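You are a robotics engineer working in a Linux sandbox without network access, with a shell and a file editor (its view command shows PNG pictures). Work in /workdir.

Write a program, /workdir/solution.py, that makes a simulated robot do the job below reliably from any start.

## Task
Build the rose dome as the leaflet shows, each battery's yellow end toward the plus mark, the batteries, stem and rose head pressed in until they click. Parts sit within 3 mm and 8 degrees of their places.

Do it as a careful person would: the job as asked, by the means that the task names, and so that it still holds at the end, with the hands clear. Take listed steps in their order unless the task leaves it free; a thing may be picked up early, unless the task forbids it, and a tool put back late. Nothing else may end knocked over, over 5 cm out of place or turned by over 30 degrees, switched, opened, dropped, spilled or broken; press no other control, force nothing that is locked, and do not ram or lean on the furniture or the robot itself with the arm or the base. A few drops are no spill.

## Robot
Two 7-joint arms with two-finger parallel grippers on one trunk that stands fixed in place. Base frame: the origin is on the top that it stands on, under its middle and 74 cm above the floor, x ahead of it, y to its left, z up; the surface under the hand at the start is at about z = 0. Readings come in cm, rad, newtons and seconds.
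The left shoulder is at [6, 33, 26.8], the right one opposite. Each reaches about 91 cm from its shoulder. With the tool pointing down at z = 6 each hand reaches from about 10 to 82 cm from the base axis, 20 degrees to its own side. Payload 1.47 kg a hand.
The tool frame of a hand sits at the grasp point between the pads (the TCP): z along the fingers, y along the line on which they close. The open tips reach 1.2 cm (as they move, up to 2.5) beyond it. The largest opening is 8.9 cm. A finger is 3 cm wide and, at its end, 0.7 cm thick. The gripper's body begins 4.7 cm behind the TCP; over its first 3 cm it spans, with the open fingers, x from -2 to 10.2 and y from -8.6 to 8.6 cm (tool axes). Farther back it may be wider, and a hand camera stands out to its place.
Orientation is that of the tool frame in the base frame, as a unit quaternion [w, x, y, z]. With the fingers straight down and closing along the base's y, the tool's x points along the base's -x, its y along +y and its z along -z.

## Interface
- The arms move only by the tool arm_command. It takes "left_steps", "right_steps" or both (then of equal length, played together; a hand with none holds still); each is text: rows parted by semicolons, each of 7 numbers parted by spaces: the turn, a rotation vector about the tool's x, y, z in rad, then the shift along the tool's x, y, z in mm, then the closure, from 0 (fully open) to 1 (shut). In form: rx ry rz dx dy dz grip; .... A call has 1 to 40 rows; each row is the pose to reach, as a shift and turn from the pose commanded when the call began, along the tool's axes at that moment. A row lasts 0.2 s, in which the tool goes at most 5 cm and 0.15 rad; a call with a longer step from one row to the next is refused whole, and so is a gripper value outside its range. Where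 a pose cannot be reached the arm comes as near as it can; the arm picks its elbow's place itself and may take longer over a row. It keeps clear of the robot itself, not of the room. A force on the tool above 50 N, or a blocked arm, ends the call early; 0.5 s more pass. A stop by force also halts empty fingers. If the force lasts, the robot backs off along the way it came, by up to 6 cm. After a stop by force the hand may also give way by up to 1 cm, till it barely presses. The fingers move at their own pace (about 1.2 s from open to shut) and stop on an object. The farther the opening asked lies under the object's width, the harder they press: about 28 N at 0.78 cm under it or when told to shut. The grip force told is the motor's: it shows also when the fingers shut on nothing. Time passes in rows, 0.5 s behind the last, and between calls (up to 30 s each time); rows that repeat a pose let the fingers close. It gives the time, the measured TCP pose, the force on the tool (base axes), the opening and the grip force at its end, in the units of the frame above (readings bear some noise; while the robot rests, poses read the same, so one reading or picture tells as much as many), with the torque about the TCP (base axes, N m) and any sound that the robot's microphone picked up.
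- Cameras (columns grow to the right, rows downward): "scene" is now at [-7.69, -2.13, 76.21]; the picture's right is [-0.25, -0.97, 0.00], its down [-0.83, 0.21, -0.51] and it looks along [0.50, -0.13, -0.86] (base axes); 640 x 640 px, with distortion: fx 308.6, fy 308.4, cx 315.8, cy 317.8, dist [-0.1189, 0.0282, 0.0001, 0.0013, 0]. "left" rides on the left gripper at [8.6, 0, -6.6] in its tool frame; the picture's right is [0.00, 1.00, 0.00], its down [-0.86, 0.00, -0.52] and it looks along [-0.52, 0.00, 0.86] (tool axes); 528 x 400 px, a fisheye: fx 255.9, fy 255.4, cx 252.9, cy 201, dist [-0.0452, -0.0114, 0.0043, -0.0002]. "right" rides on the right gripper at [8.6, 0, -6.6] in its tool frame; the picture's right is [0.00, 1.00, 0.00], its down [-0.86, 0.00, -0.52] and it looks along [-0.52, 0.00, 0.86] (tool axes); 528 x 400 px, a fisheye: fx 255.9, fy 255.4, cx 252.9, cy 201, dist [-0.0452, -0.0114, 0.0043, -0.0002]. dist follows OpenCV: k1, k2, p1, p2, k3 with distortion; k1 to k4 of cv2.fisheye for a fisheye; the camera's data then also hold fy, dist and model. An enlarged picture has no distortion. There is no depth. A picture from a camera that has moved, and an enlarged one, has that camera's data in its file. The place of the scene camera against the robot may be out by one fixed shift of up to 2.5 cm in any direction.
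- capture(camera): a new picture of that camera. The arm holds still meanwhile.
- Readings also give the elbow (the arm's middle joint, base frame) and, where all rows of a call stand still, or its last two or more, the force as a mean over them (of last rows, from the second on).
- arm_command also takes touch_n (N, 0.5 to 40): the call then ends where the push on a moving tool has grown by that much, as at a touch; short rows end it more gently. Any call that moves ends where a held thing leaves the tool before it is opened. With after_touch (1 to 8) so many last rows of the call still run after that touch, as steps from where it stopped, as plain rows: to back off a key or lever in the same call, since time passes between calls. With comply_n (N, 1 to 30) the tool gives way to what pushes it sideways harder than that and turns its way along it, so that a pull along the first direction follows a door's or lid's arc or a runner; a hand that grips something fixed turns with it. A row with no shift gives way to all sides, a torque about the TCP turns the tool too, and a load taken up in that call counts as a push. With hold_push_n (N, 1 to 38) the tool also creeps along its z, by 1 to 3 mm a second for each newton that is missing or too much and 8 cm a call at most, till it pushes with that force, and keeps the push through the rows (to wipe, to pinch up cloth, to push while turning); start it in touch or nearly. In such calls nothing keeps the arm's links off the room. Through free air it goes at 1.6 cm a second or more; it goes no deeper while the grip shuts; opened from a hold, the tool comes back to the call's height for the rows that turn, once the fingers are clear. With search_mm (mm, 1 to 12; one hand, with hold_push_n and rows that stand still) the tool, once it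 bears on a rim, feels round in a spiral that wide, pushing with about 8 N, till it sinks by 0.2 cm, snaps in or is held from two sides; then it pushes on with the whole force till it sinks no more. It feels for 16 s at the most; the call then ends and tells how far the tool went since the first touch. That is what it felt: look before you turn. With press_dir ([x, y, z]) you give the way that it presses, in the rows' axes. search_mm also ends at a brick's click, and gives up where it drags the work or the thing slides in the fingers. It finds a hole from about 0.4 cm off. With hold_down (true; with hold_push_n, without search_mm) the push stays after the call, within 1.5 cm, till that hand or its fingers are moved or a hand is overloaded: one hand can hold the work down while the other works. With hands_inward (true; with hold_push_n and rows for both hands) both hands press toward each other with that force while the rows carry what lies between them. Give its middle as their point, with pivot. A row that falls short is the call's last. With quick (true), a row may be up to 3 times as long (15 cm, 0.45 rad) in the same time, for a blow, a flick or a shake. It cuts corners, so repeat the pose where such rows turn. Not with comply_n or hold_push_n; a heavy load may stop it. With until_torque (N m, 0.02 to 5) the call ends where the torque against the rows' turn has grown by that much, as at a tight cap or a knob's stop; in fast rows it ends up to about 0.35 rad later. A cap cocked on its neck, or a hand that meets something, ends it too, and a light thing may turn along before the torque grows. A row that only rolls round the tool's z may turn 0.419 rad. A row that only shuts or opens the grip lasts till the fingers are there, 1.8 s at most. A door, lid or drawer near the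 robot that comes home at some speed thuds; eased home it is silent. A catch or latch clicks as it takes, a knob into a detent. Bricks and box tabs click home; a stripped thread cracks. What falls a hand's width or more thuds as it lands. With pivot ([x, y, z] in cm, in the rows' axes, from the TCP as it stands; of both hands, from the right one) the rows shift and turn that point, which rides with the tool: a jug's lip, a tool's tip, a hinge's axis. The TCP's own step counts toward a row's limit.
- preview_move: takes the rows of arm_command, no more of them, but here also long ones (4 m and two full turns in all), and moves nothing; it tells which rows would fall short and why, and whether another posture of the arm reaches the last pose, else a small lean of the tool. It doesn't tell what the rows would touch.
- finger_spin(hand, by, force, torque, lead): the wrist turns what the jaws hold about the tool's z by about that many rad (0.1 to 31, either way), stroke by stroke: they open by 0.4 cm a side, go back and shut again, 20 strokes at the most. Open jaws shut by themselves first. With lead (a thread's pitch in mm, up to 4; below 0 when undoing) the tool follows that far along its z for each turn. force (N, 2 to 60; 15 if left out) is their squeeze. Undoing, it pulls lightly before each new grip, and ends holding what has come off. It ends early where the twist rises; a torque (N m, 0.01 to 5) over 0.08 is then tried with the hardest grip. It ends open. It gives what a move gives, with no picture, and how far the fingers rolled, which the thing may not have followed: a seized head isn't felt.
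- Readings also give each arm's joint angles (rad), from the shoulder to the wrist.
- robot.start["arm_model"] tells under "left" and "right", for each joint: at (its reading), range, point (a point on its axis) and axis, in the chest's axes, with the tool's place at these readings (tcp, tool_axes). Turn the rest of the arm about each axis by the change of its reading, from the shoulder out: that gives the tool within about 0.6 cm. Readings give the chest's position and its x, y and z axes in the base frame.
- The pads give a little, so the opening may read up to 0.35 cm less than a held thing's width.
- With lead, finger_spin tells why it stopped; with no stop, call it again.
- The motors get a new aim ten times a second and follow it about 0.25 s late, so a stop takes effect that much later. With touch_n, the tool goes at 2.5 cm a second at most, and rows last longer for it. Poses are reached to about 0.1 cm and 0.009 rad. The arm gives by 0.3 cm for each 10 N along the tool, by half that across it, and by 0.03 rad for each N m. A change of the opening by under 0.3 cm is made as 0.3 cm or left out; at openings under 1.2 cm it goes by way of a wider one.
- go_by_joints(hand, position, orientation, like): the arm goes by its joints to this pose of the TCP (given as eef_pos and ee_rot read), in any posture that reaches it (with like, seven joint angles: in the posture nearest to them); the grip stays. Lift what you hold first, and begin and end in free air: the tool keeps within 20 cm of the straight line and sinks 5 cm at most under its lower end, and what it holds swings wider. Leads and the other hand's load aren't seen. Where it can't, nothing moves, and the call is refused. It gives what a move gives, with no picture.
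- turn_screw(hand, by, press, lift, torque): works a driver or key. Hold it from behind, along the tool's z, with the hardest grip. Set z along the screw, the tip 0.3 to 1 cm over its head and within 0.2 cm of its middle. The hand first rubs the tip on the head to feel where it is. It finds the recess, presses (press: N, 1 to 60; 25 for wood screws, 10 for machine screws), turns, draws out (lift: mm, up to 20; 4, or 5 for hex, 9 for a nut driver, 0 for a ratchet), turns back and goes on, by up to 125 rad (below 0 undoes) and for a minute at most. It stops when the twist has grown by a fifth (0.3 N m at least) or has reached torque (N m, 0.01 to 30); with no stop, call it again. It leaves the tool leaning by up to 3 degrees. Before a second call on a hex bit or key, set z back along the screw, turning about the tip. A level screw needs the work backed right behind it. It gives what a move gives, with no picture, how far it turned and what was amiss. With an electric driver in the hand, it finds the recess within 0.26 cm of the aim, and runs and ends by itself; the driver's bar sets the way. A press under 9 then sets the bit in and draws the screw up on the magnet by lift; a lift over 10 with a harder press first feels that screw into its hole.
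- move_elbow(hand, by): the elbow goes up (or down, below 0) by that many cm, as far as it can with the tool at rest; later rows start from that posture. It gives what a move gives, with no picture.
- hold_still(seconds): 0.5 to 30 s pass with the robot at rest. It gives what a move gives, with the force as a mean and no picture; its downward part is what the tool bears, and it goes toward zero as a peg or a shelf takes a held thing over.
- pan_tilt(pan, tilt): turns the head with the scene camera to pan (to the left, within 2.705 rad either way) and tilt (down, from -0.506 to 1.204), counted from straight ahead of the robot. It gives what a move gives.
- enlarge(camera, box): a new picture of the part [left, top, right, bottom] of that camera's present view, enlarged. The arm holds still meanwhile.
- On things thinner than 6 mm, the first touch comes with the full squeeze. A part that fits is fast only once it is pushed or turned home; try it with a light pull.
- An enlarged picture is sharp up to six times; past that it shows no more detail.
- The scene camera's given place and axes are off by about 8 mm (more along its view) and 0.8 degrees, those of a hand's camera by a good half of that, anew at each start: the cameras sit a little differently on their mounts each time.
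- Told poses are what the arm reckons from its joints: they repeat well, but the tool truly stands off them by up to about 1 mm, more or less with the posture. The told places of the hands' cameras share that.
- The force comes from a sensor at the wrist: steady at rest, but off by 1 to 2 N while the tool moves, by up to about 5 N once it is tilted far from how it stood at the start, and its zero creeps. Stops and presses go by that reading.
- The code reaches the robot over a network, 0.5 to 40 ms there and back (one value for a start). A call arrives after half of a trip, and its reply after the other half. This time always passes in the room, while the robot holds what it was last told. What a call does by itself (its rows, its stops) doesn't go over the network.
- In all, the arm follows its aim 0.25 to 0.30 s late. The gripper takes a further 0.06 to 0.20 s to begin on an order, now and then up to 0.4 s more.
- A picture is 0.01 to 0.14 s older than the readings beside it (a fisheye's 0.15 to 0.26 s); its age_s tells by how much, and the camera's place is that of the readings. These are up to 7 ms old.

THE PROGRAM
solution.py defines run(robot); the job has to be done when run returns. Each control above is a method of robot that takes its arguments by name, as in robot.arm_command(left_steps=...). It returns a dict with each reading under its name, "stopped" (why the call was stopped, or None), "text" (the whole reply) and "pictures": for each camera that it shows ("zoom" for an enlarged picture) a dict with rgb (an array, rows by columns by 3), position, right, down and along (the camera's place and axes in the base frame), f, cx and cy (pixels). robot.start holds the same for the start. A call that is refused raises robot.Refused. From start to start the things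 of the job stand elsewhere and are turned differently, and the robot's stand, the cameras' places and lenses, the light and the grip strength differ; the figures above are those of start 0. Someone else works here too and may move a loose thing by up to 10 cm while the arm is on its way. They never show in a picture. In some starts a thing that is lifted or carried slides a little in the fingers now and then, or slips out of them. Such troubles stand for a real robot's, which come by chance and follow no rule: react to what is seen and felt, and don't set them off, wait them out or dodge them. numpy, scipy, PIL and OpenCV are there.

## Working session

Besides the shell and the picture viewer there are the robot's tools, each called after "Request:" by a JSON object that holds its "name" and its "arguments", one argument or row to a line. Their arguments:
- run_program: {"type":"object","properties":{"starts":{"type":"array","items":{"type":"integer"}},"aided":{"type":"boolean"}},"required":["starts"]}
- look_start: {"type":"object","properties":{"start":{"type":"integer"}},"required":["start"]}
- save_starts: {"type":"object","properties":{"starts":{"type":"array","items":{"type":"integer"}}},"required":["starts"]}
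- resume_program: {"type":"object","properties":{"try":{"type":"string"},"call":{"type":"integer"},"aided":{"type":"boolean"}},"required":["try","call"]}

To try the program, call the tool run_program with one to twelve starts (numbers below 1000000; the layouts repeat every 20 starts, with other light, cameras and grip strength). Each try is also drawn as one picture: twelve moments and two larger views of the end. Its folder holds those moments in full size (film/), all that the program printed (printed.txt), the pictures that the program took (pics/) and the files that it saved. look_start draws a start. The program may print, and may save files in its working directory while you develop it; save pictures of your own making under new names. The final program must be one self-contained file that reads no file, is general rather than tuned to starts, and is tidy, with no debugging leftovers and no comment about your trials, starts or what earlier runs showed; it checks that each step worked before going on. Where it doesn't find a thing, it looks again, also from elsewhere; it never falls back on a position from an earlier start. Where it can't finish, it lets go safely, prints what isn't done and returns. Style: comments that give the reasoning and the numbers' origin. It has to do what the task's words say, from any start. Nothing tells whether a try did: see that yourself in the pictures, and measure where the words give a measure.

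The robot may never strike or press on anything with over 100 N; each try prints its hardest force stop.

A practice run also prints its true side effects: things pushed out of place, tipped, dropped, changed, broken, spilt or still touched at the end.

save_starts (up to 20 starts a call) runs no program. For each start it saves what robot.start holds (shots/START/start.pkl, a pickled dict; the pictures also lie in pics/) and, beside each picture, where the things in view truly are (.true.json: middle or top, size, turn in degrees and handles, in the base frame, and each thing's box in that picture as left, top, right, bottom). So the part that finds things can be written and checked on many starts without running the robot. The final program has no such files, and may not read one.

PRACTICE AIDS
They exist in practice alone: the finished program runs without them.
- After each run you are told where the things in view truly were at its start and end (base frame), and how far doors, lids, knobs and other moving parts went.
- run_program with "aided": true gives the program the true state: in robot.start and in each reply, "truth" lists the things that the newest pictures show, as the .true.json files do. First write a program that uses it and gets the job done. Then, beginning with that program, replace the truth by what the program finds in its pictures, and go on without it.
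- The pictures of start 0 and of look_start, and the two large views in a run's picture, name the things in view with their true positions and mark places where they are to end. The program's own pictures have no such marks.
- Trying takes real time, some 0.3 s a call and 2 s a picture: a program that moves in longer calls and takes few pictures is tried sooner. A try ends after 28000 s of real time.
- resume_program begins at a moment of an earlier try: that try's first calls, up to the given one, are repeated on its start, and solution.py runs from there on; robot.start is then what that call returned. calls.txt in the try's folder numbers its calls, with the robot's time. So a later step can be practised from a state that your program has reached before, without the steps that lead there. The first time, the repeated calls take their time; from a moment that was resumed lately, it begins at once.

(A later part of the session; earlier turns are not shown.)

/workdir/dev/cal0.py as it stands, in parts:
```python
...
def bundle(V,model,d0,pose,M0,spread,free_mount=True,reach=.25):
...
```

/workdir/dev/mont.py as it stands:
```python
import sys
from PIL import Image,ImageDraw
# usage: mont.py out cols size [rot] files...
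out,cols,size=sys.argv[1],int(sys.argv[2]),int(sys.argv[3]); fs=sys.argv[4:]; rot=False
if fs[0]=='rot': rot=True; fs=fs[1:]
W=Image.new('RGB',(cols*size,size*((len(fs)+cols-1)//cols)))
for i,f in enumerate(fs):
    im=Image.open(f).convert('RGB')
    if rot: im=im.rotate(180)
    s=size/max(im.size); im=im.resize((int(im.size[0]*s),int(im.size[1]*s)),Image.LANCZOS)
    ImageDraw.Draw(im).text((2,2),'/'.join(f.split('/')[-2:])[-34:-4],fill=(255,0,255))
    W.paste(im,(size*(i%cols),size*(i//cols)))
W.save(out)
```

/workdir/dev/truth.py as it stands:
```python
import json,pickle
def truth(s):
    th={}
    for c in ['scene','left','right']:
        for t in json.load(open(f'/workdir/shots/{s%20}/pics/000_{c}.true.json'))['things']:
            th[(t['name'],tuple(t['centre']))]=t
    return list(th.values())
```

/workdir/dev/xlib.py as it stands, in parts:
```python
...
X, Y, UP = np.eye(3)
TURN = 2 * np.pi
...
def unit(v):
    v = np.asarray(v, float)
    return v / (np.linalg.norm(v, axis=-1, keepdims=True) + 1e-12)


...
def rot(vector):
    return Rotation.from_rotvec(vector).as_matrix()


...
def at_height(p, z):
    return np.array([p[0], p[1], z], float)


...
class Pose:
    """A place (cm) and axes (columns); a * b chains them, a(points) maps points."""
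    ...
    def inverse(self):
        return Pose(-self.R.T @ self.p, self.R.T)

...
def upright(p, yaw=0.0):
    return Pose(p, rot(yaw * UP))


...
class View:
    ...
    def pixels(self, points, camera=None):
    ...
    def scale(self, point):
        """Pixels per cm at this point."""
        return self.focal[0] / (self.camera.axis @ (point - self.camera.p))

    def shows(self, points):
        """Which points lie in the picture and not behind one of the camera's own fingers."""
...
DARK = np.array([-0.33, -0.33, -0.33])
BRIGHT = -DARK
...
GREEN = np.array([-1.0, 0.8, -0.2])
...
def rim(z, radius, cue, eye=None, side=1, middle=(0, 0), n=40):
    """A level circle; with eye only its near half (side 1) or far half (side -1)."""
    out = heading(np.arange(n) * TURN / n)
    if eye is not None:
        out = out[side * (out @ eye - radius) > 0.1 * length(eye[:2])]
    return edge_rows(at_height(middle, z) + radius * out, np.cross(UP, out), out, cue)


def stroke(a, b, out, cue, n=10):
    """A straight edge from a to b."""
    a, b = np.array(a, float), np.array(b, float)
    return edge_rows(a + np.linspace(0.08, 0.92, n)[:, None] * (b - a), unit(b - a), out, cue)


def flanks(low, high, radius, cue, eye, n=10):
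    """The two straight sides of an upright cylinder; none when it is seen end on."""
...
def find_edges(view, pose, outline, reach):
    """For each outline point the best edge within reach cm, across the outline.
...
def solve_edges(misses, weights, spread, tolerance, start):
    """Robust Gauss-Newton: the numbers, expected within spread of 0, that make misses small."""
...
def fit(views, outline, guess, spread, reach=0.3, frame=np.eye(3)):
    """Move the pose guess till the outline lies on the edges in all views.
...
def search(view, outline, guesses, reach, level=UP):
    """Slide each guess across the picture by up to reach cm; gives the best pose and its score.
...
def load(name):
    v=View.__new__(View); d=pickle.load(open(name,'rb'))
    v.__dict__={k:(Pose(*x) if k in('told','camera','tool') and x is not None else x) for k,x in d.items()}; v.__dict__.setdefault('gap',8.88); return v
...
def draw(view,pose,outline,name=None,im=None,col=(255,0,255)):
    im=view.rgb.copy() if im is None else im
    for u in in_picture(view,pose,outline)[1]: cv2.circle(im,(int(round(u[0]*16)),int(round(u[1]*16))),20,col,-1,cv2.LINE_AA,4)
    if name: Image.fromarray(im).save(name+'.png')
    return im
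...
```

View /tmp/m.png

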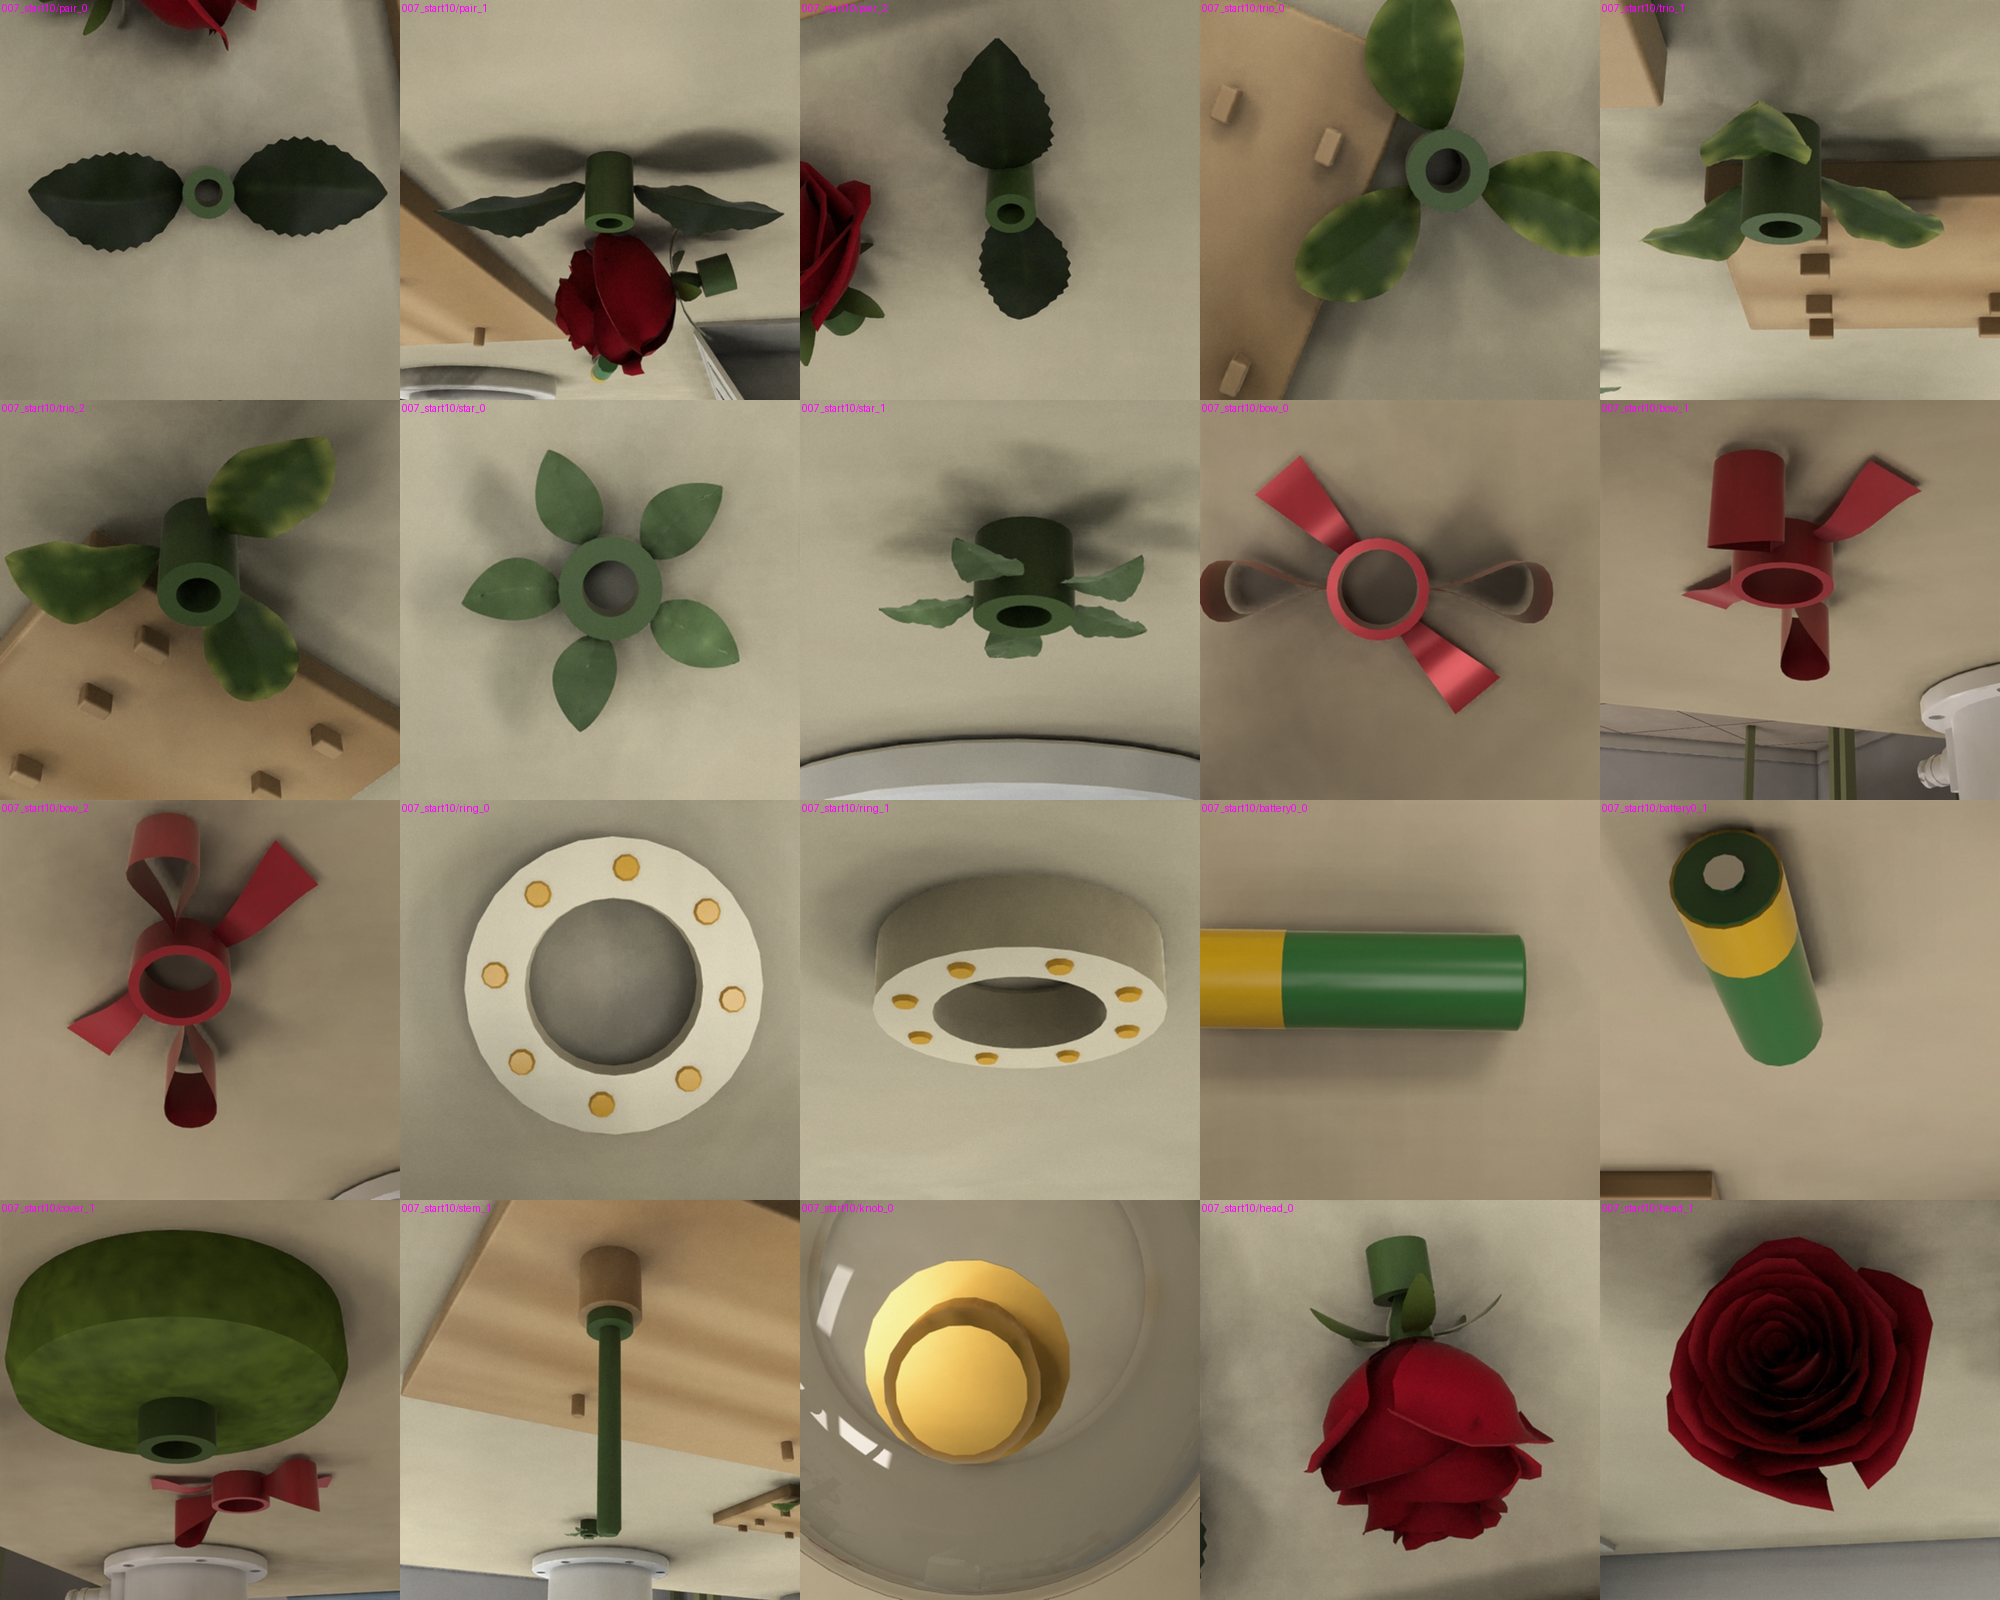

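View /tmp/m2.png

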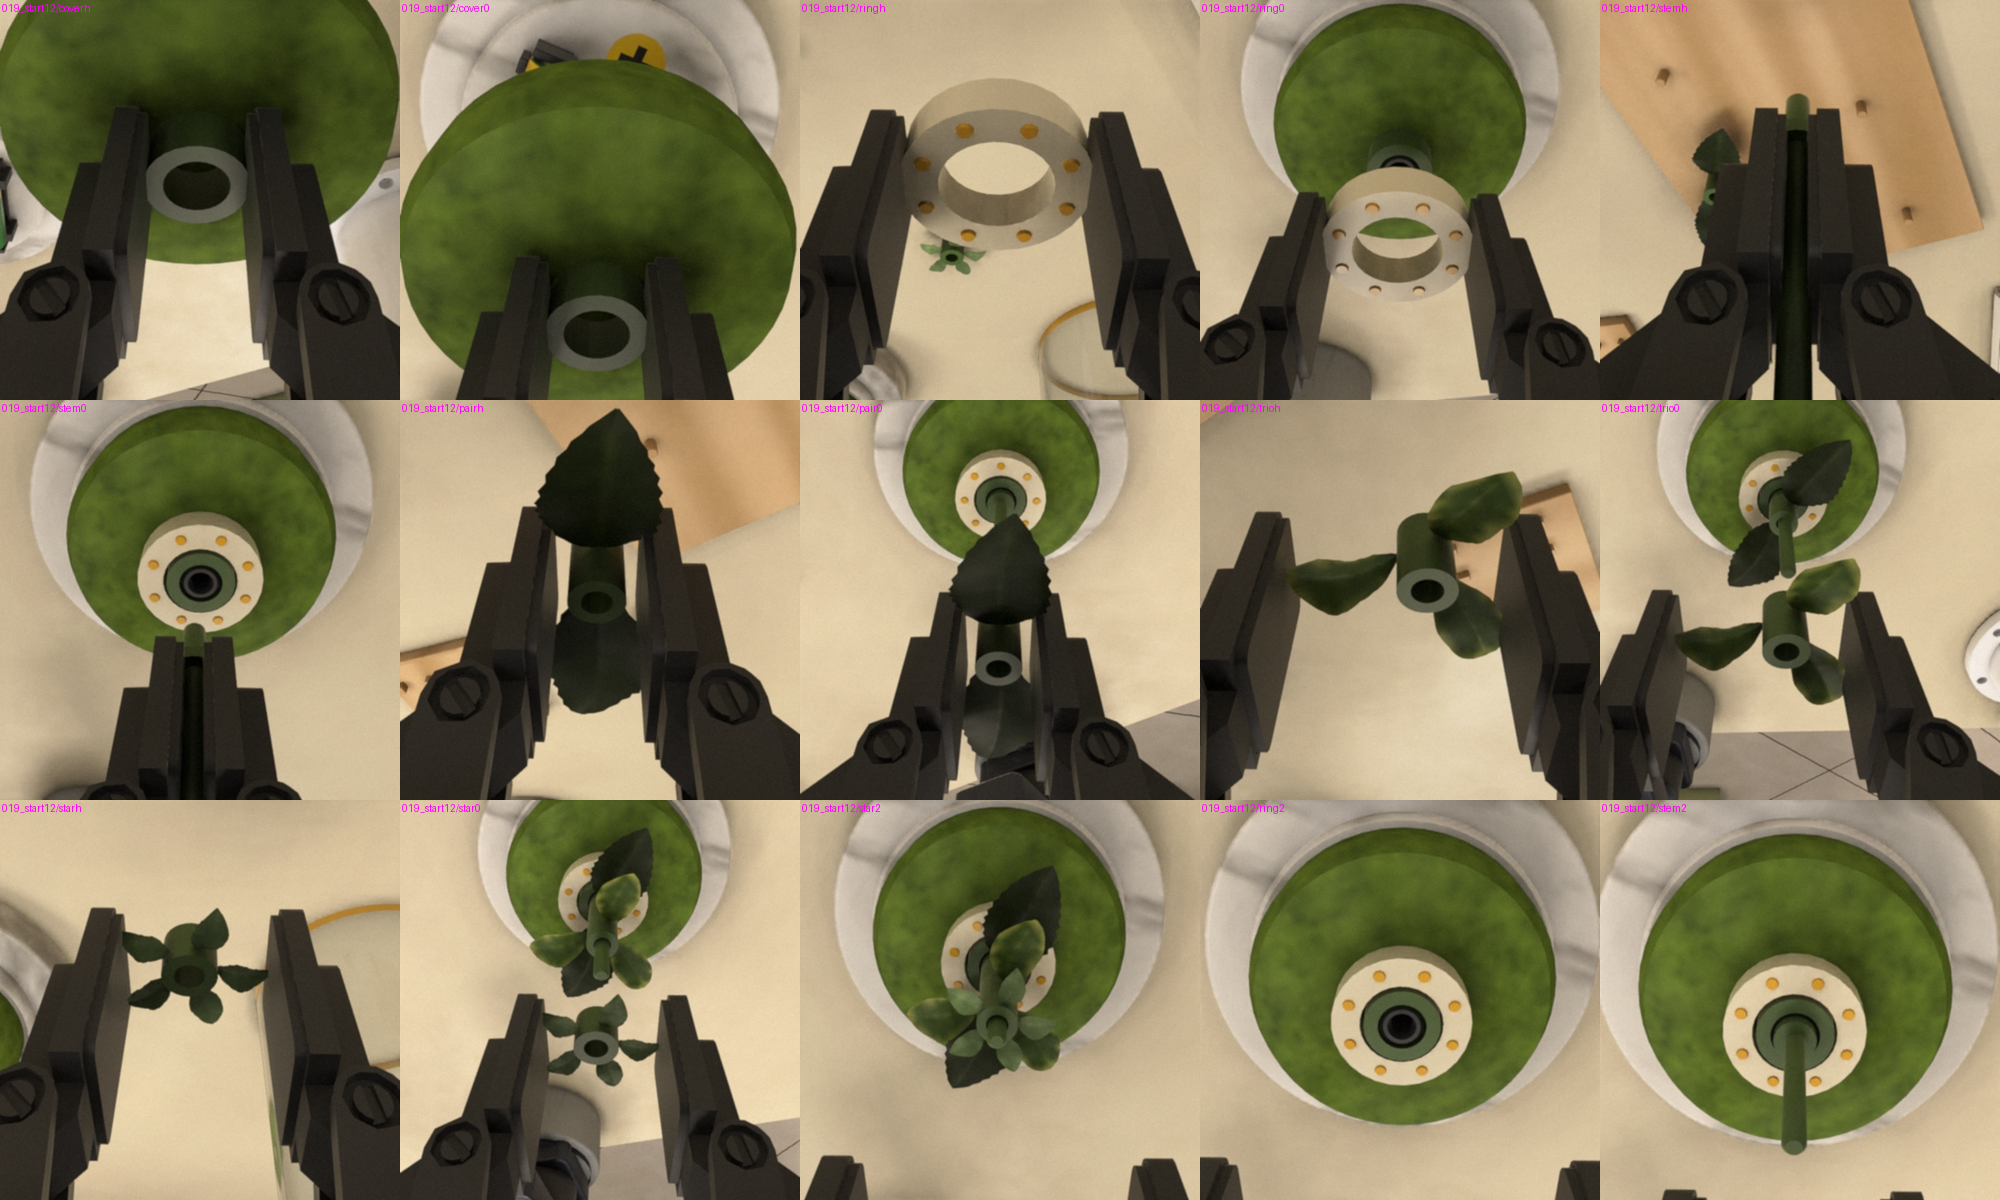

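```bash
cd /workdir; cat dev/cal0.py dev/dims.py; grep -i mount runs/00[67]*/log.txt; python3 - <<'E'
import sys; sys.path.insert(0,'dev')
from xlib import *
import glob
for f in sorted(glob.glob('runs/006_start2/*_[st].pkl')+glob.glob('runs/007_start10/*_?.pkl')):
    v=load(f); M=v.told.inverse()*v.camera
    print(f[5:],v.camera.p.round(1),M.p.round(2),end=' | ')
E
```

```text
import sys; sys.path.insert(0,'dev')
from xlib import *
V=[load(f'runs/006_start2/cal{k}.pkl') for k in range(10)]
def bundle(V,model,d0,pose,M0,spread,free_mount=True,reach=.25):
    nd=len(d0); x=np.zeros(12+nd)
    def un(x): return Pose(pose.p+x[:3],rot(x[3:6])@pose.R), M0*Pose(x[6:9],rot(x[9:12])), d0+x[12:]
    for rc in np.array([1,.8,.6,.4,.3,.2,.2,.2])*reach:
        P,M,d=un(x); F=[]
        for v in V:
            v.camera=v.told*M; eye=P.inverse()(v.camera.p); rows=model(d)(eye); vis=v.shows(P(rows[:,:3]))
            # rows as linear function of the dims
            D=np.stack([ (lambda r:(r[:,:3]-rows[:,:3])/1e-5 if r.shape==rows.shape else 0*rows[:,:3])(model(d+1e-5*e)(eye)) for e in np.eye(nd)],-1)[vis]
            F.append((find_edges(v,P,model(d),rc),D,d))
        def misses(x):
            P,M,d=un(x)
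            return np.concatenate([((v.pixels(P(f[0]+D@(d-dd)),v.told*M)-f[1])*f[2]).sum(1)/v.scale(pose.p) for v,(f,D,dd) in zip(V,F)])
        x=solve_edges(misses,np.concatenate([f[0][3] for f in F]),np.r_[spread,[.5]*3 if free_mount else [1e-6]*3,[.02]*3 if free_mount else [1e-6]*3,[.5]*nd],max(rc/3,.02),x)
    m=misses(x); P,M,d=un(x)
    for v in V: v.camera=v.told*M
    print('med miss',np.median(np.abs(m)).round(4),'pose',P.p,np.degrees(P.yaw).round(1),np.degrees(P.tilt).round(1),'dims',d)
    return P,M,d
if __name__=='__main__':
    def model(d):
        zp,dx,dr,pz,pr,hr,ro,zo,hy,hw,hz=d
        def o(eye):
            return np.vstack([rim(zp,dr,YELLOW,middle=(dx,0)),rim(zp,dr,GREEN,middle=(-dx,0)),rim(pz,pr,DARK,eye,-1),flanks(zp+.5,pz,pr,DARK,eye),rim(pz,hr,DARK),rim(0,ro,ANY,eye,1)[:0]]+[stroke((-1.4,s*hy+t*hw,hz),(1.4,s*hy+t*hw,hz),t*Y,DARK) for s in(1,-1) for t in (1,-1) if (eye[1]-s*hy)*t<0])
        return o
    P,M,d=bundle(V,model,np.array([2.4,3.4,1.08,6.4,.7,.5,7.4,1.6,2.9,.65,2.7]),upright([21.75,-1.45,0],np.radians(-93)),Pose([-.18,-.37,.3],rot([-.009,.012,-.03])),[1,1,1e-4,1e-4,1e-4,.1])
    print(M.p,rotvec(M.R)); pickle.dump((M.p,M.R),open('/tmp/MR.pkl','wb'))
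    for k in (0,3,6,9): draw(V[k],P,model(d),f'/tmp/c{k}')
import sys,glob; sys.path.insert(0,'dev')
from xlib import *
from cal0 import bundle
from truth import truth
T={t['name'].split()[-1]:t for t in truth(10)[::-1]}
def go(n,model,d0,key=None,pose=None,spread=(1,1,1e-4,1e-4,1e-4,1e-4),show=None):
    fs=sorted(glob.glob(f'runs/007_start10/{n}_?.pkl')); V=[load(f) for f in fs]; t=T[key or n]
    P=pose or upright(at_height(t['centre'],t['foot_top_z'][0]),np.radians(t['yaw']))
    M=V[0].told.inverse()*V[0].camera
    if n in('trio','pair','bow'): P=search(V[0],model(np.array(d0)),[P],1)[0]
    print(n,len(V),t['centre'],t['yaw'],end=' '); P,M,d=bundle(V,model,np.array(d0),P,M,spread,False)
    for k,v in enumerate(V): draw(v,P,model(d),f'/tmp/d_{n}{k}')
def tube(cue,hole=DARK):
    def m(d):
        h,r,ri=d
        return lambda eye: np.vstack([rim(h,ri,hole),rim(h,r,cue,eye,-1),rim(h,r,BRIGHT,eye,1),flanks(0,h,r,cue,eye),rim(0,r,cue,eye,1)])
    return m
go('pair',tube(GREEN),[1.8,.65,.35]); go('trio',tube(GREEN),[1.8,.65,.35]); go('star',tube(GREEN),[1.2,.65,.35])
go('bow',tube(RED,ANY),[1.8,1.5,1.2])
go('ring',lambda d:lambda eye:np.vstack([rim(d[0],d[1],BRIGHT),rim(d[0],d[2],DARK)]+[rim(d[5],d[4],YELLOW,middle=d[3]*heading(k*TURN/8),n=8) for k in range(8)]),[1,2.3,1.3,1.8,.2,1.05],spread=(1,1,1e-4,1e-4,1e-4,.3))
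go('cover',lambda d:lambda eye:np.vstack([rim(d[0],d[1],-YELLOW),rim(d[0],d[2],DARK),rim(d[3],d[4],GREEN,eye,-1),rim(0,d[5],GREEN,eye,1),rim(d[3],d[1],DARK,eye,1)]),[4,1.2,.75,2.7,5.05,5.25])
go('stem',lambda d:lambda eye:np.vstack([flanks(3.2,7.5,d[0],GREEN,eye),rim(d[1],d[0]-.05,GREEN,eye,-1),rim(d[2],d[3],GREEN,eye,-1),rim(d[4],d[3],GREEN,eye,1),flanks(d[4],d[2],d[3],GREEN,eye,4)]),[.28,7.7,2.1,.65,1.6])
go('knob',lambda d:lambda eye:np.vstack([rim(d[0],d[1]-.1,YELLOW,eye,-1),flanks(d[2],d[0],d[1],YELLOW,eye),rim(d[2],d[3],YELLOW,eye,-1),rim(d[4],d[3],YELLOW,eye,1)]),[20.8,1.0,18.3,1.5,18.0],'dome')
runs/007_start10/log.txt:MOUNT right [0.758 0.376 0.521] [ 0.002 -0.004  0.004] base [37.143 13.477 -0.036] -106.63 true [37.1, 13.6, 3.2] -106.0
runs/007_start10/log.txt:MOUNT left [-0.214  0.515  0.193] [ 0.007  0.003 -0.002] base [37.    13.557 -0.011] -106.34 true [37.1, 13.6, 3.2] -106.0
006_start2/battery0_s.pkl [51.  15.5  6.7] [0. 0. 0.] | 006_start2/battery0_t.pkl [36.7 10.  16.7] [0. 0. 0.] | 006_start2/bow_s.pkl [ 34.9 -19.    8.1] [0. 0. 0.] | 006_start2/bow_t.pkl [ 22.6 -30.5  19.4] [0. 0. 0.] | 006_start2/cover_s.pkl [51.8 12.7 10.2] [0. 0. 0.] | 006_start2/cover_t.pkl [43.9 -7.  24. ] [0. 0. 0.] | 006_start2/dome_s.pkl [ 24.5 -10.   23.5] [0. 0. 0.] | 006_start2/dome_t.pkl [ 48.9 -33.   45.4] [0. 0. 0.] | 006_start2/head_s.pkl [45.6 32.   9.6] [0. 0. 0.] | 006_start2/head_t.pkl [31.  27.3 19.6] [0. 0. 0.] | 006_start2/pair_s.pkl [57.2 52.5  7.9] [0. 0. 0.] | 006_start2/pair_t.pkl [42.7 49.4 17.8] [0. 0. 0.] | 006_start2/ring_s.pkl [27.8 57.4  6.6] [0. 0. 0.] | 006_start2/ring_t.pkl [33.8 43.1 16.6] [0. 0. 0.] | 006_start2/star_s.pkl [55.2 -2.6  6.1] [0. 0. 0.] | 006_start2/star_t.pkl [50.  10.7 15.6] [0. 0. 0.] | 006_start2/stem_s.pkl [65.7 54.7 11.7] [0. 0.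 0.] | 006_start2/stem_t.pkl [50.3 47.6 23.1] [0. 0. 0.] | 006_start2/trio_s.pkl [43.2  8.   6.5] [0. 0. 0.] | 006_start2/trio_t.pkl [43.1 22.5 15.9] [0. 0. 0.] | 007_start10/battery0_0.pkl [21.6 12.  16.1] [0.76 0.38 0.52] | 007_start10/battery0_1.pkl [21.8 -2.5  7.6] [0.76 0.38 0.52] | 007_start10/battery0_2.pkl [22.4  1.6 12.8] [0.76 0.38 0.52] | 007_start10/bow_0.pkl [ 14.9 -16.3  18.8] [0.76 0.38 0.52] | 007_start10/bow_1.pkl [29.8 -9.6  9.1] [0.76 0.38 0.52] | 007_start10/bow_2.pkl [ 25.  -10.4  15. ] [0.76 0.38 0.52] | 007_start10/cover_0.pkl [17.9  1.  23.5] [0.76 0.38 0.52] | 007_start10/cover_1.pkl [23.4 18.  11.4] [0.76 0.38 0.52] | 007_start10/cover_2.pkl [12.3 12.7 18.7] [0.76 0.38 0.52] | 007_start10/dome_0.pkl [ 50.7 -19.6  44.8] [0.76 0.38 0.52] | 007_start10/dome_1.pkl [ 35.3 -48.2  25.1] [0.76 0.38 0.52] | 007_start10/dome_2.pkl [60.4 -1.7 37. ] [0.76 0.38 0.52] | 007_start10/head_0.pkl [58.4 45.3 17.7] [-0.21  0.52  0.19] | 007_start10/head_1.pkl [43.6 48.   9.1] [-0.21  0.52  0.19] | 007_start10/head_2.pkl [60.  54.8 14.4] [-0.21  0.52  0.19] | 007_start10/knob_0.pkl [ 50.3 -19.5  33.9] [0.76 0.38 0.52] | 007_start10/knob_1.pkl [ 60.3 -15.5  26. ] [0.76 0.38 0.52] | 007_start10/pair_0.pkl [57.7 50.4 16.6] [-0.21  0.52  0.19] | 007_start10/pair_1.pkl [60.5 65.2  8. ] [-0.21  0.52  0.19] | 007_start10/pair_2.pkl [48.2 54.  13.4] [-0.21  0.52  0.19] | 007_start10/ring_0.pkl [ 35.1 -10.5  16.4] [-0.21  0.52  0.19] | 007_start10/ring_1.pkl [ 25.1 -19.9   7.7] [-0.21  0.52  0.19] | 007_start10/ring_2.pkl [44.8 -8.3 12.9] [-0.21  0.52  0.19] | 007_start10/star_0.pkl [18.1 39.4 15.4] [-0.21  0.52  0.19] | 007_start10/star_1.pkl [29.5 47.1  7.3] [-0.21  0.52  0.19] | 007_start10/stem_0.pkl [48.8 53.8 22.8] [-0.21  0.52  0.19] | 007_start10/stem_1.pkl [62.  61.3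 13. ] [-0.21  0.52  0.19] | 007_start10/stem_2.pkl [51.9 64.3 19.1] [-0.21  0.52  0.19] | 007_start10/trio_0.pkl [32.3 32.1 15.6] [-0.21  0.52  0.19] | 007_start10/trio_1.pkl [46.2 31.   7.6] [-0.21  0.52  0.19] | 007_start10/trio_2.pkl [40.1 37.2 12.6] [-0.21  0.52  0.19] | 
```

```bash
cd /workdir; cat > dev/leaf0.py <<'E'
import sys,glob; sys.path.insert(0,'dev')
from xlib import *
from cal0 import bundle
from truth import truth
T={t['name'].split()[-1]:t for t in truth(10)[::-1]}
def tube(h,r,ri,cue,eye): return np.vstack([rim(h,ri,DARK,n=16),rim(h,r,cue,eye,-1,n=24),rim(h,r,BRIGHT,eye,1,n=24),flanks(0,h*.5,r,cue,eye,4),rim(0,r,cue,eye,1,n=24)])
def leaves(poly,n,cue=GREEN):
    rows=[]
    for k in range(n):
        P=poly@rot(k*TURN/n*UP).T
        rows+=[stroke(a,b,unit(np.cross(b-a,UP)),cue,3) for a,b in zip(P,P[1:])]
    return np.vstack(rows)
U=np.array([.06,.2,.4,.6,.8])
def go(name,n,h,L,W,z0,z1,views):
    shape=np.array([.35,.8,1,.92,.55])*W/2
    r=.65+U*(L-.65); z=z0+(z1-z0)*U**.6
    d0=np.r_[-shape,shape,z,z,L,0,z1]
    def poly(d):
        return np.vstack([np.column_stack([r,d[:5],d[10:15]]),d[20:23],np.column_stack([r,d[5:10],d[15:20]])[::-1]])
    model=lambda d:lambda eye:np.vstack([tube(h,.65,.35,GREEN,eye),leaves(poly(d),n)])
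    V=[load(f'runs/007_start10/{name}_{k}.pkl') for k in views]; t=T[name]
    P=upright(at_height(t['centre'],t['foot_top_z'][0]),np.radians(t['yaw']))
    P=search(V[0],model(d0),[P],1)[0]; M=V[0].told.inverse()*V[0].camera
    print(name,t['yaw'])
    for rc in (.35,.2): P,M,d0=bundle(V,model,d0,P,M,(1,1,1e-4,1e-4,1e-4,1e-3),False,rc)
    print(poly(d0).round(2).T)
    for k,v in enumerate(V): draw(v,P,model(d0),f'/tmp/l_{name}{k}')
go('pair',2,1.8,4.6,2.85,1.0,1.8,(0,1,2)); go('trio',3,1.8,3.15,1.6,.9,1.5,(0,1,2)); go('star',5,1.2,1.85,.78,.8,1.1,(0,1))
E
python3 dev/leaf0.py; python3 dev/mont.py /tmp/m.png 4 450 /tmp/l_*.png
```

```text
pair -13.0
med miss 0.0403 pose [57.598 51.423  0.   ] -13.0 0.0 dims [-0.536 -0.914 -1.06  -0.959 -0.609  0.586  1.144  1.489  1.351  0.908  1.053  1.408  1.769  1.709  1.879  1.124  1.465  1.63   1.787  1.683  4.576 -0.001  1.739]
med miss 0.0376 pose [57.599 51.424  0.   ] -13.0 0.0 dims [-0.536 -0.912 -1.06  -0.923 -0.599  0.567  1.182  1.493  1.349  0.91   1.052  1.408  1.77   1.779  1.882  1.1    1.494  1.63   1.792  1.683  4.576 -0.003  1.739]
[[ 0.89  1.44  2.23  3.02  3.81  4.58  3.81  3.02  2.23  1.44  0.89]
 [-0.54 -0.91 -1.06 -0.92 -0.6  -0.    0.91  1.35  1.49  1.18  0.57]
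 [ 1.05  1.41  1.77  1.78  1.88  1.74  1.68  1.79  1.63  1.49  1.1 ]]
trio -119.0
med miss 0.0257 pose [33.306 31.849  0.   ] -119.0 0.0 dims [-0.217 -0.419 -0.573 -0.598 -0.517  0.352  0.657  1.     0.977  0.671  1.057  1.319  1.541  1.521  1.665  1.132  1.155  1.299  1.409  1.597  3.102  0.002  1.309]
med miss 0.025 pose [33.318 31.842  0.   ] -119.0 0.0 dims [-0.237 -0.407 -0.564 -0.588 -0.522  0.392  0.678  1.006  0.981  0.678  1.046  1.331  1.544  1.538  1.661  1.176  1.148  1.293  1.414  1.604  3.128 -0.071  1.288]
[[ 0.8   1.15  1.65  2.15  2.65  3.13  2.65  2.15  1.65  1.15  0.8 ]
 [-0.24 -0.41 -0.56 -0.59 -0.52 -0.07  0.68  0.98  1.01  0.68  0.39]
 [ 1.05  1.33  1.54  1.54  1.66  1.29  1.6   1.41  1.29  1.15  1.18]]
star -160.0
med miss 0.0267 pose [18.333 40.248  0.   ] -160.0 0.0 dims [-0.269 -0.351 -0.412 -0.4   -0.299  0.181  0.323  0.357  0.352  0.216  1.05   1.125  1.114  1.177  1.156  1.006  1.059  1.07   1.12   1.133  1.902 -0.02   1.034]
med miss 0.0213 pose [18.327 40.248  0.   ] -160.0 0.0 dims [-0.267 -0.348 -0.419 -0.406 -0.329  0.178  0.328  0.352  0.352  0.22   1.048  1.124  1.111  1.18   1.171  1.007  1.056  1.063  1.119  1.13   1.904 -0.029  1.031]
[[ 0.72  0.89  1.13  1.37  1.61  1.9   1.61  1.37  1.13  0.89  0.72]
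 [-0.27 -0.35 -0.42 -0.41 -0.33 -0.03  0.22  0.35  0.35  0.33  0.18]
 [ 1.05  1.12  1.11  1.18  1.17  1.03  1.13  1.12  1.06  1.06  1.01]]
```

View /tmp/m.png

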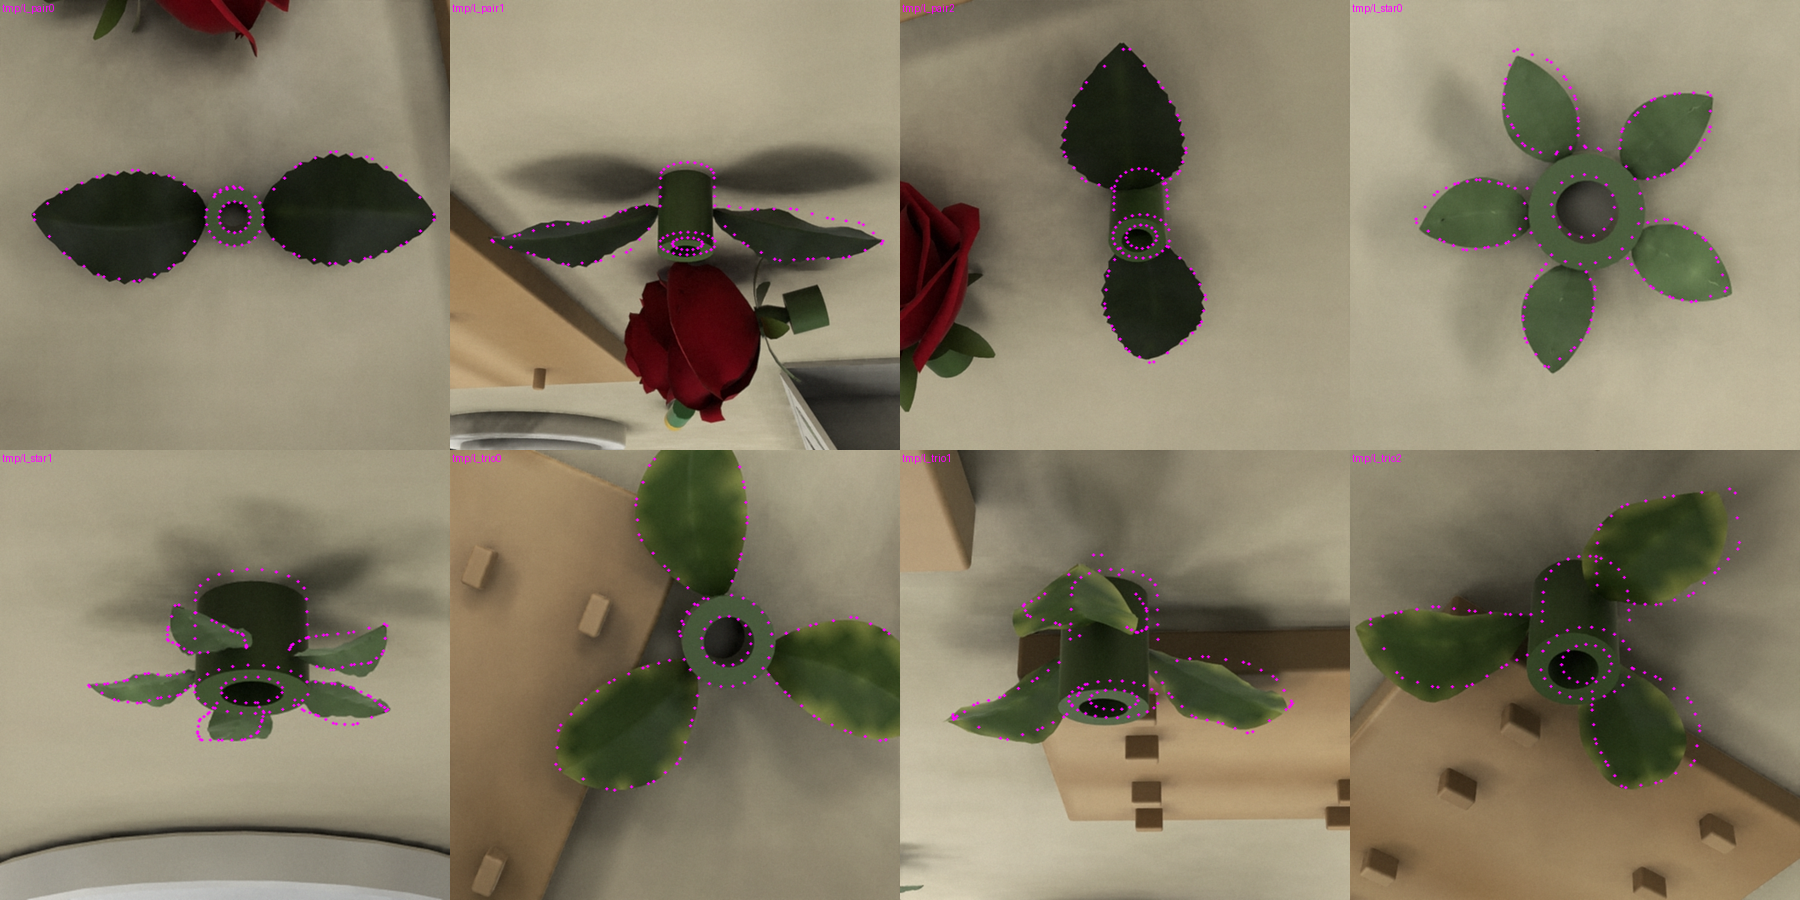

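```bash
cd /workdir; cat > dev/leaf0.py <<'E'
import sys,glob; sys.path.insert(0,'dev')
from xlib import *
from truth import truth
TT={s:{t['name'].split()[-1]:t for t in truth(s)[::-1]} for s in (2,10)}
def tube(h,r,ri,cue,eye): return np.vstack([rim(h,ri,DARK,n=24),rim(h,r,cue,eye,-1,n=32),rim(h,r,BRIGHT,eye,1,n=32),flanks(0,h*.5,r,cue,eye,6),rim(0,r,cue,eye,1,n=32)])
def leaves(poly,n,cue=GREEN):
    rows=[]
    for k in range(n):
        P=poly@rot(k*TURN/n*UP).T
        rows+=[stroke(a,b,unit(np.cross(b-a,UP)),cue,3) for a,b in zip(P,P[1:])]
    return np.vstack(rows)
def bundle2(V,P0,model,d0,reach,ds=.3,dspread=None):
    nd=len(d0); n=len(V); x=np.zeros(4*n+nd)
    def un(x): return [Pose(P.p+x[4*i:4*i+3],rot(x[4*i+3]*UP)@P.R) for i,P in enumerate(P0)], d0+x[4*n:]
    for rc in np.array([1,.8,.6,.4,.3,.2,.2,.2])*reach:
        Ps,d=un(x); F=[]
        for v,P in zip(V,Ps):
            eye=P.inverse()(v.camera.p); rows=model(d)(eye); vis=v.shows(P(rows[:,:3]))
            D=np.stack([(lambda r:(r[:,:3]-rows[:,:3])/1e-5 if r.shape==rows.shape else 0*rows[:,:3])(model(d+1e-5*e)(eye)) for e in np.eye(nd)],-1)[vis]
            F.append((find_edges(v,P,model(d),rc),D,d))
        def misses(x):
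            Ps,d=un(x)
            return np.concatenate([((v.pixels(P(f[0]+D@(d-dd)))-f[1])*f[2]).sum(1)/v.scale(P.p) for v,P,(f,D,dd) in zip(V,Ps,F)])
        x=solve_edges(misses,np.concatenate([f[0][3] for f in F]),np.r_[[.15,.15,.1,.02]*n,[ds]*nd],max(rc/3,.02),x)
    Ps,d=un(x); print('med miss',np.median(np.abs(misses(x))).round(4),[np.degrees(P.yaw).round(1) for P in Ps]); return Ps,d
def views(name,outline):
    V=[];Ps=[]
    for s,fs in ((10,sorted(glob.glob(f'runs/007_start10/{name}_?.pkl'))),(2,sorted(glob.glob(f'runs/006_start2/{name}_?.pkl')))):
        t=TT[s][name]
        for f in fs:
            v=load(f); P=upright(at_height(t['centre'],t['foot_top_z'][0]),np.radians(t['yaw']))
            P=search(v,outline,[P],1.6,level=v.camera.axis)[0]; V.append(v); Ps.append(P)
    return V,Ps
U=np.array([.06,.2,.4,.6,.8])
def go(name,n,h,L,W,z0,z1):
    shape=np.array([.35,.8,1,.92,.55])*W/2
    r=.65+U*(L-.65); z=z0+(z1-z0)*U**.6
    d0=np.r_[-shape,shape,z,z,L,0,z1]
    def poly(d):
        return np.vstack([np.column_stack([r,d[:5],d[10:15]]),d[20:23],np.column_stack([r,d[5:10],d[15:20]])[::-1]])
    model=lambda d:lambda eye:np.vstack([tube(h,.65,.35,GREEN,eye),leaves(poly(d),n)])
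    V,Ps=views(name,model(d0))
    Ps=[fit([v],lambda eye:tube(h,.65,.35,GREEN,eye),P,[.3,.3,.1,1e-3,1e-3,1e-3],.35)[0] for v,P in zip(V,Ps)]
    for rc in (.35,.2): Ps,d0=bundle2(V,Ps,model,d0,rc)
    print(name,poly(d0).round(2).T)
    for k,(v,P) in enumerate(zip(V,Ps)): draw(v,P,model(d0),f'/tmp/l_{name}{k}')
if __name__=='__main__':
    go('pair',2,1.8,4.6,2.6,1.0,1.8); go('trio',3,1.8,3.15,1.6,.9,1.5); go('star',5,1.2,1.85,.78,.8,1.1)
E
rm /tmp/l_*; python3 dev/leaf0.py; python3 dev/mont.py /tmp/m.png 5 360 /tmp/l_*.png
```

```text
med miss 0.0147 [np.float64(-13.0), np.float64(-13.3), np.float64(-12.9), np.float64(100.6), np.float64(100.4)]
med miss 0.0126 [np.float64(-13.3), np.float64(-13.5), np.float64(-13.2), np.float64(101.2), np.float64(100.7)]
pair [[ 0.89  1.44  2.23  3.02  3.81  4.68  3.81  3.02  2.23  1.44  0.89]
 [-0.53 -0.88 -1.08 -0.99 -0.62  0.01  0.9   1.27  1.44  1.14  0.68]
 [ 0.86  1.25  1.6   1.51  1.65  1.5   1.62  1.71  1.5   1.12  0.99]]
med miss 0.014 [np.float64(-119.2), np.float64(-118.8), np.float64(-119.1), np.float64(31.3), np.float64(31.2)]
med miss 0.0117 [np.float64(-119.5), np.float64(-118.6), np.float64(-119.0), np.float64(31.4), np.float64(31.1)]
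trio [[ 0.8   1.15  1.65  2.15  2.65  3.21  2.65  2.15  1.65  1.15  0.8 ]
 [-0.21 -0.41 -0.58 -0.61 -0.47 -0.07  0.71  0.97  0.98  0.71  0.38]
 [ 0.85  1.19  1.39  1.38  1.47  1.25  1.51  1.48  1.41  1.13  0.91]]
med miss 0.0129 [np.float64(-160.5), np.float64(-159.9), np.float64(96.5), np.float64(96.0)]
med miss 0.0117 [np.float64(-160.8), np.float64(-159.6), np.float64(96.7), np.float64(95.7)]
star [[ 0.72  0.89  1.13  1.37  1.61  1.91  1.61  1.37  1.13  0.89  0.72]
 [-0.2  -0.3  -0.35 -0.32 -0.23  0.01  0.3   0.41  0.45  0.37  0.23]
 [ 0.98  1.04  1.18  1.06  1.09  1.02  1.07  1.15  1.1   1.01  0.98]]
```

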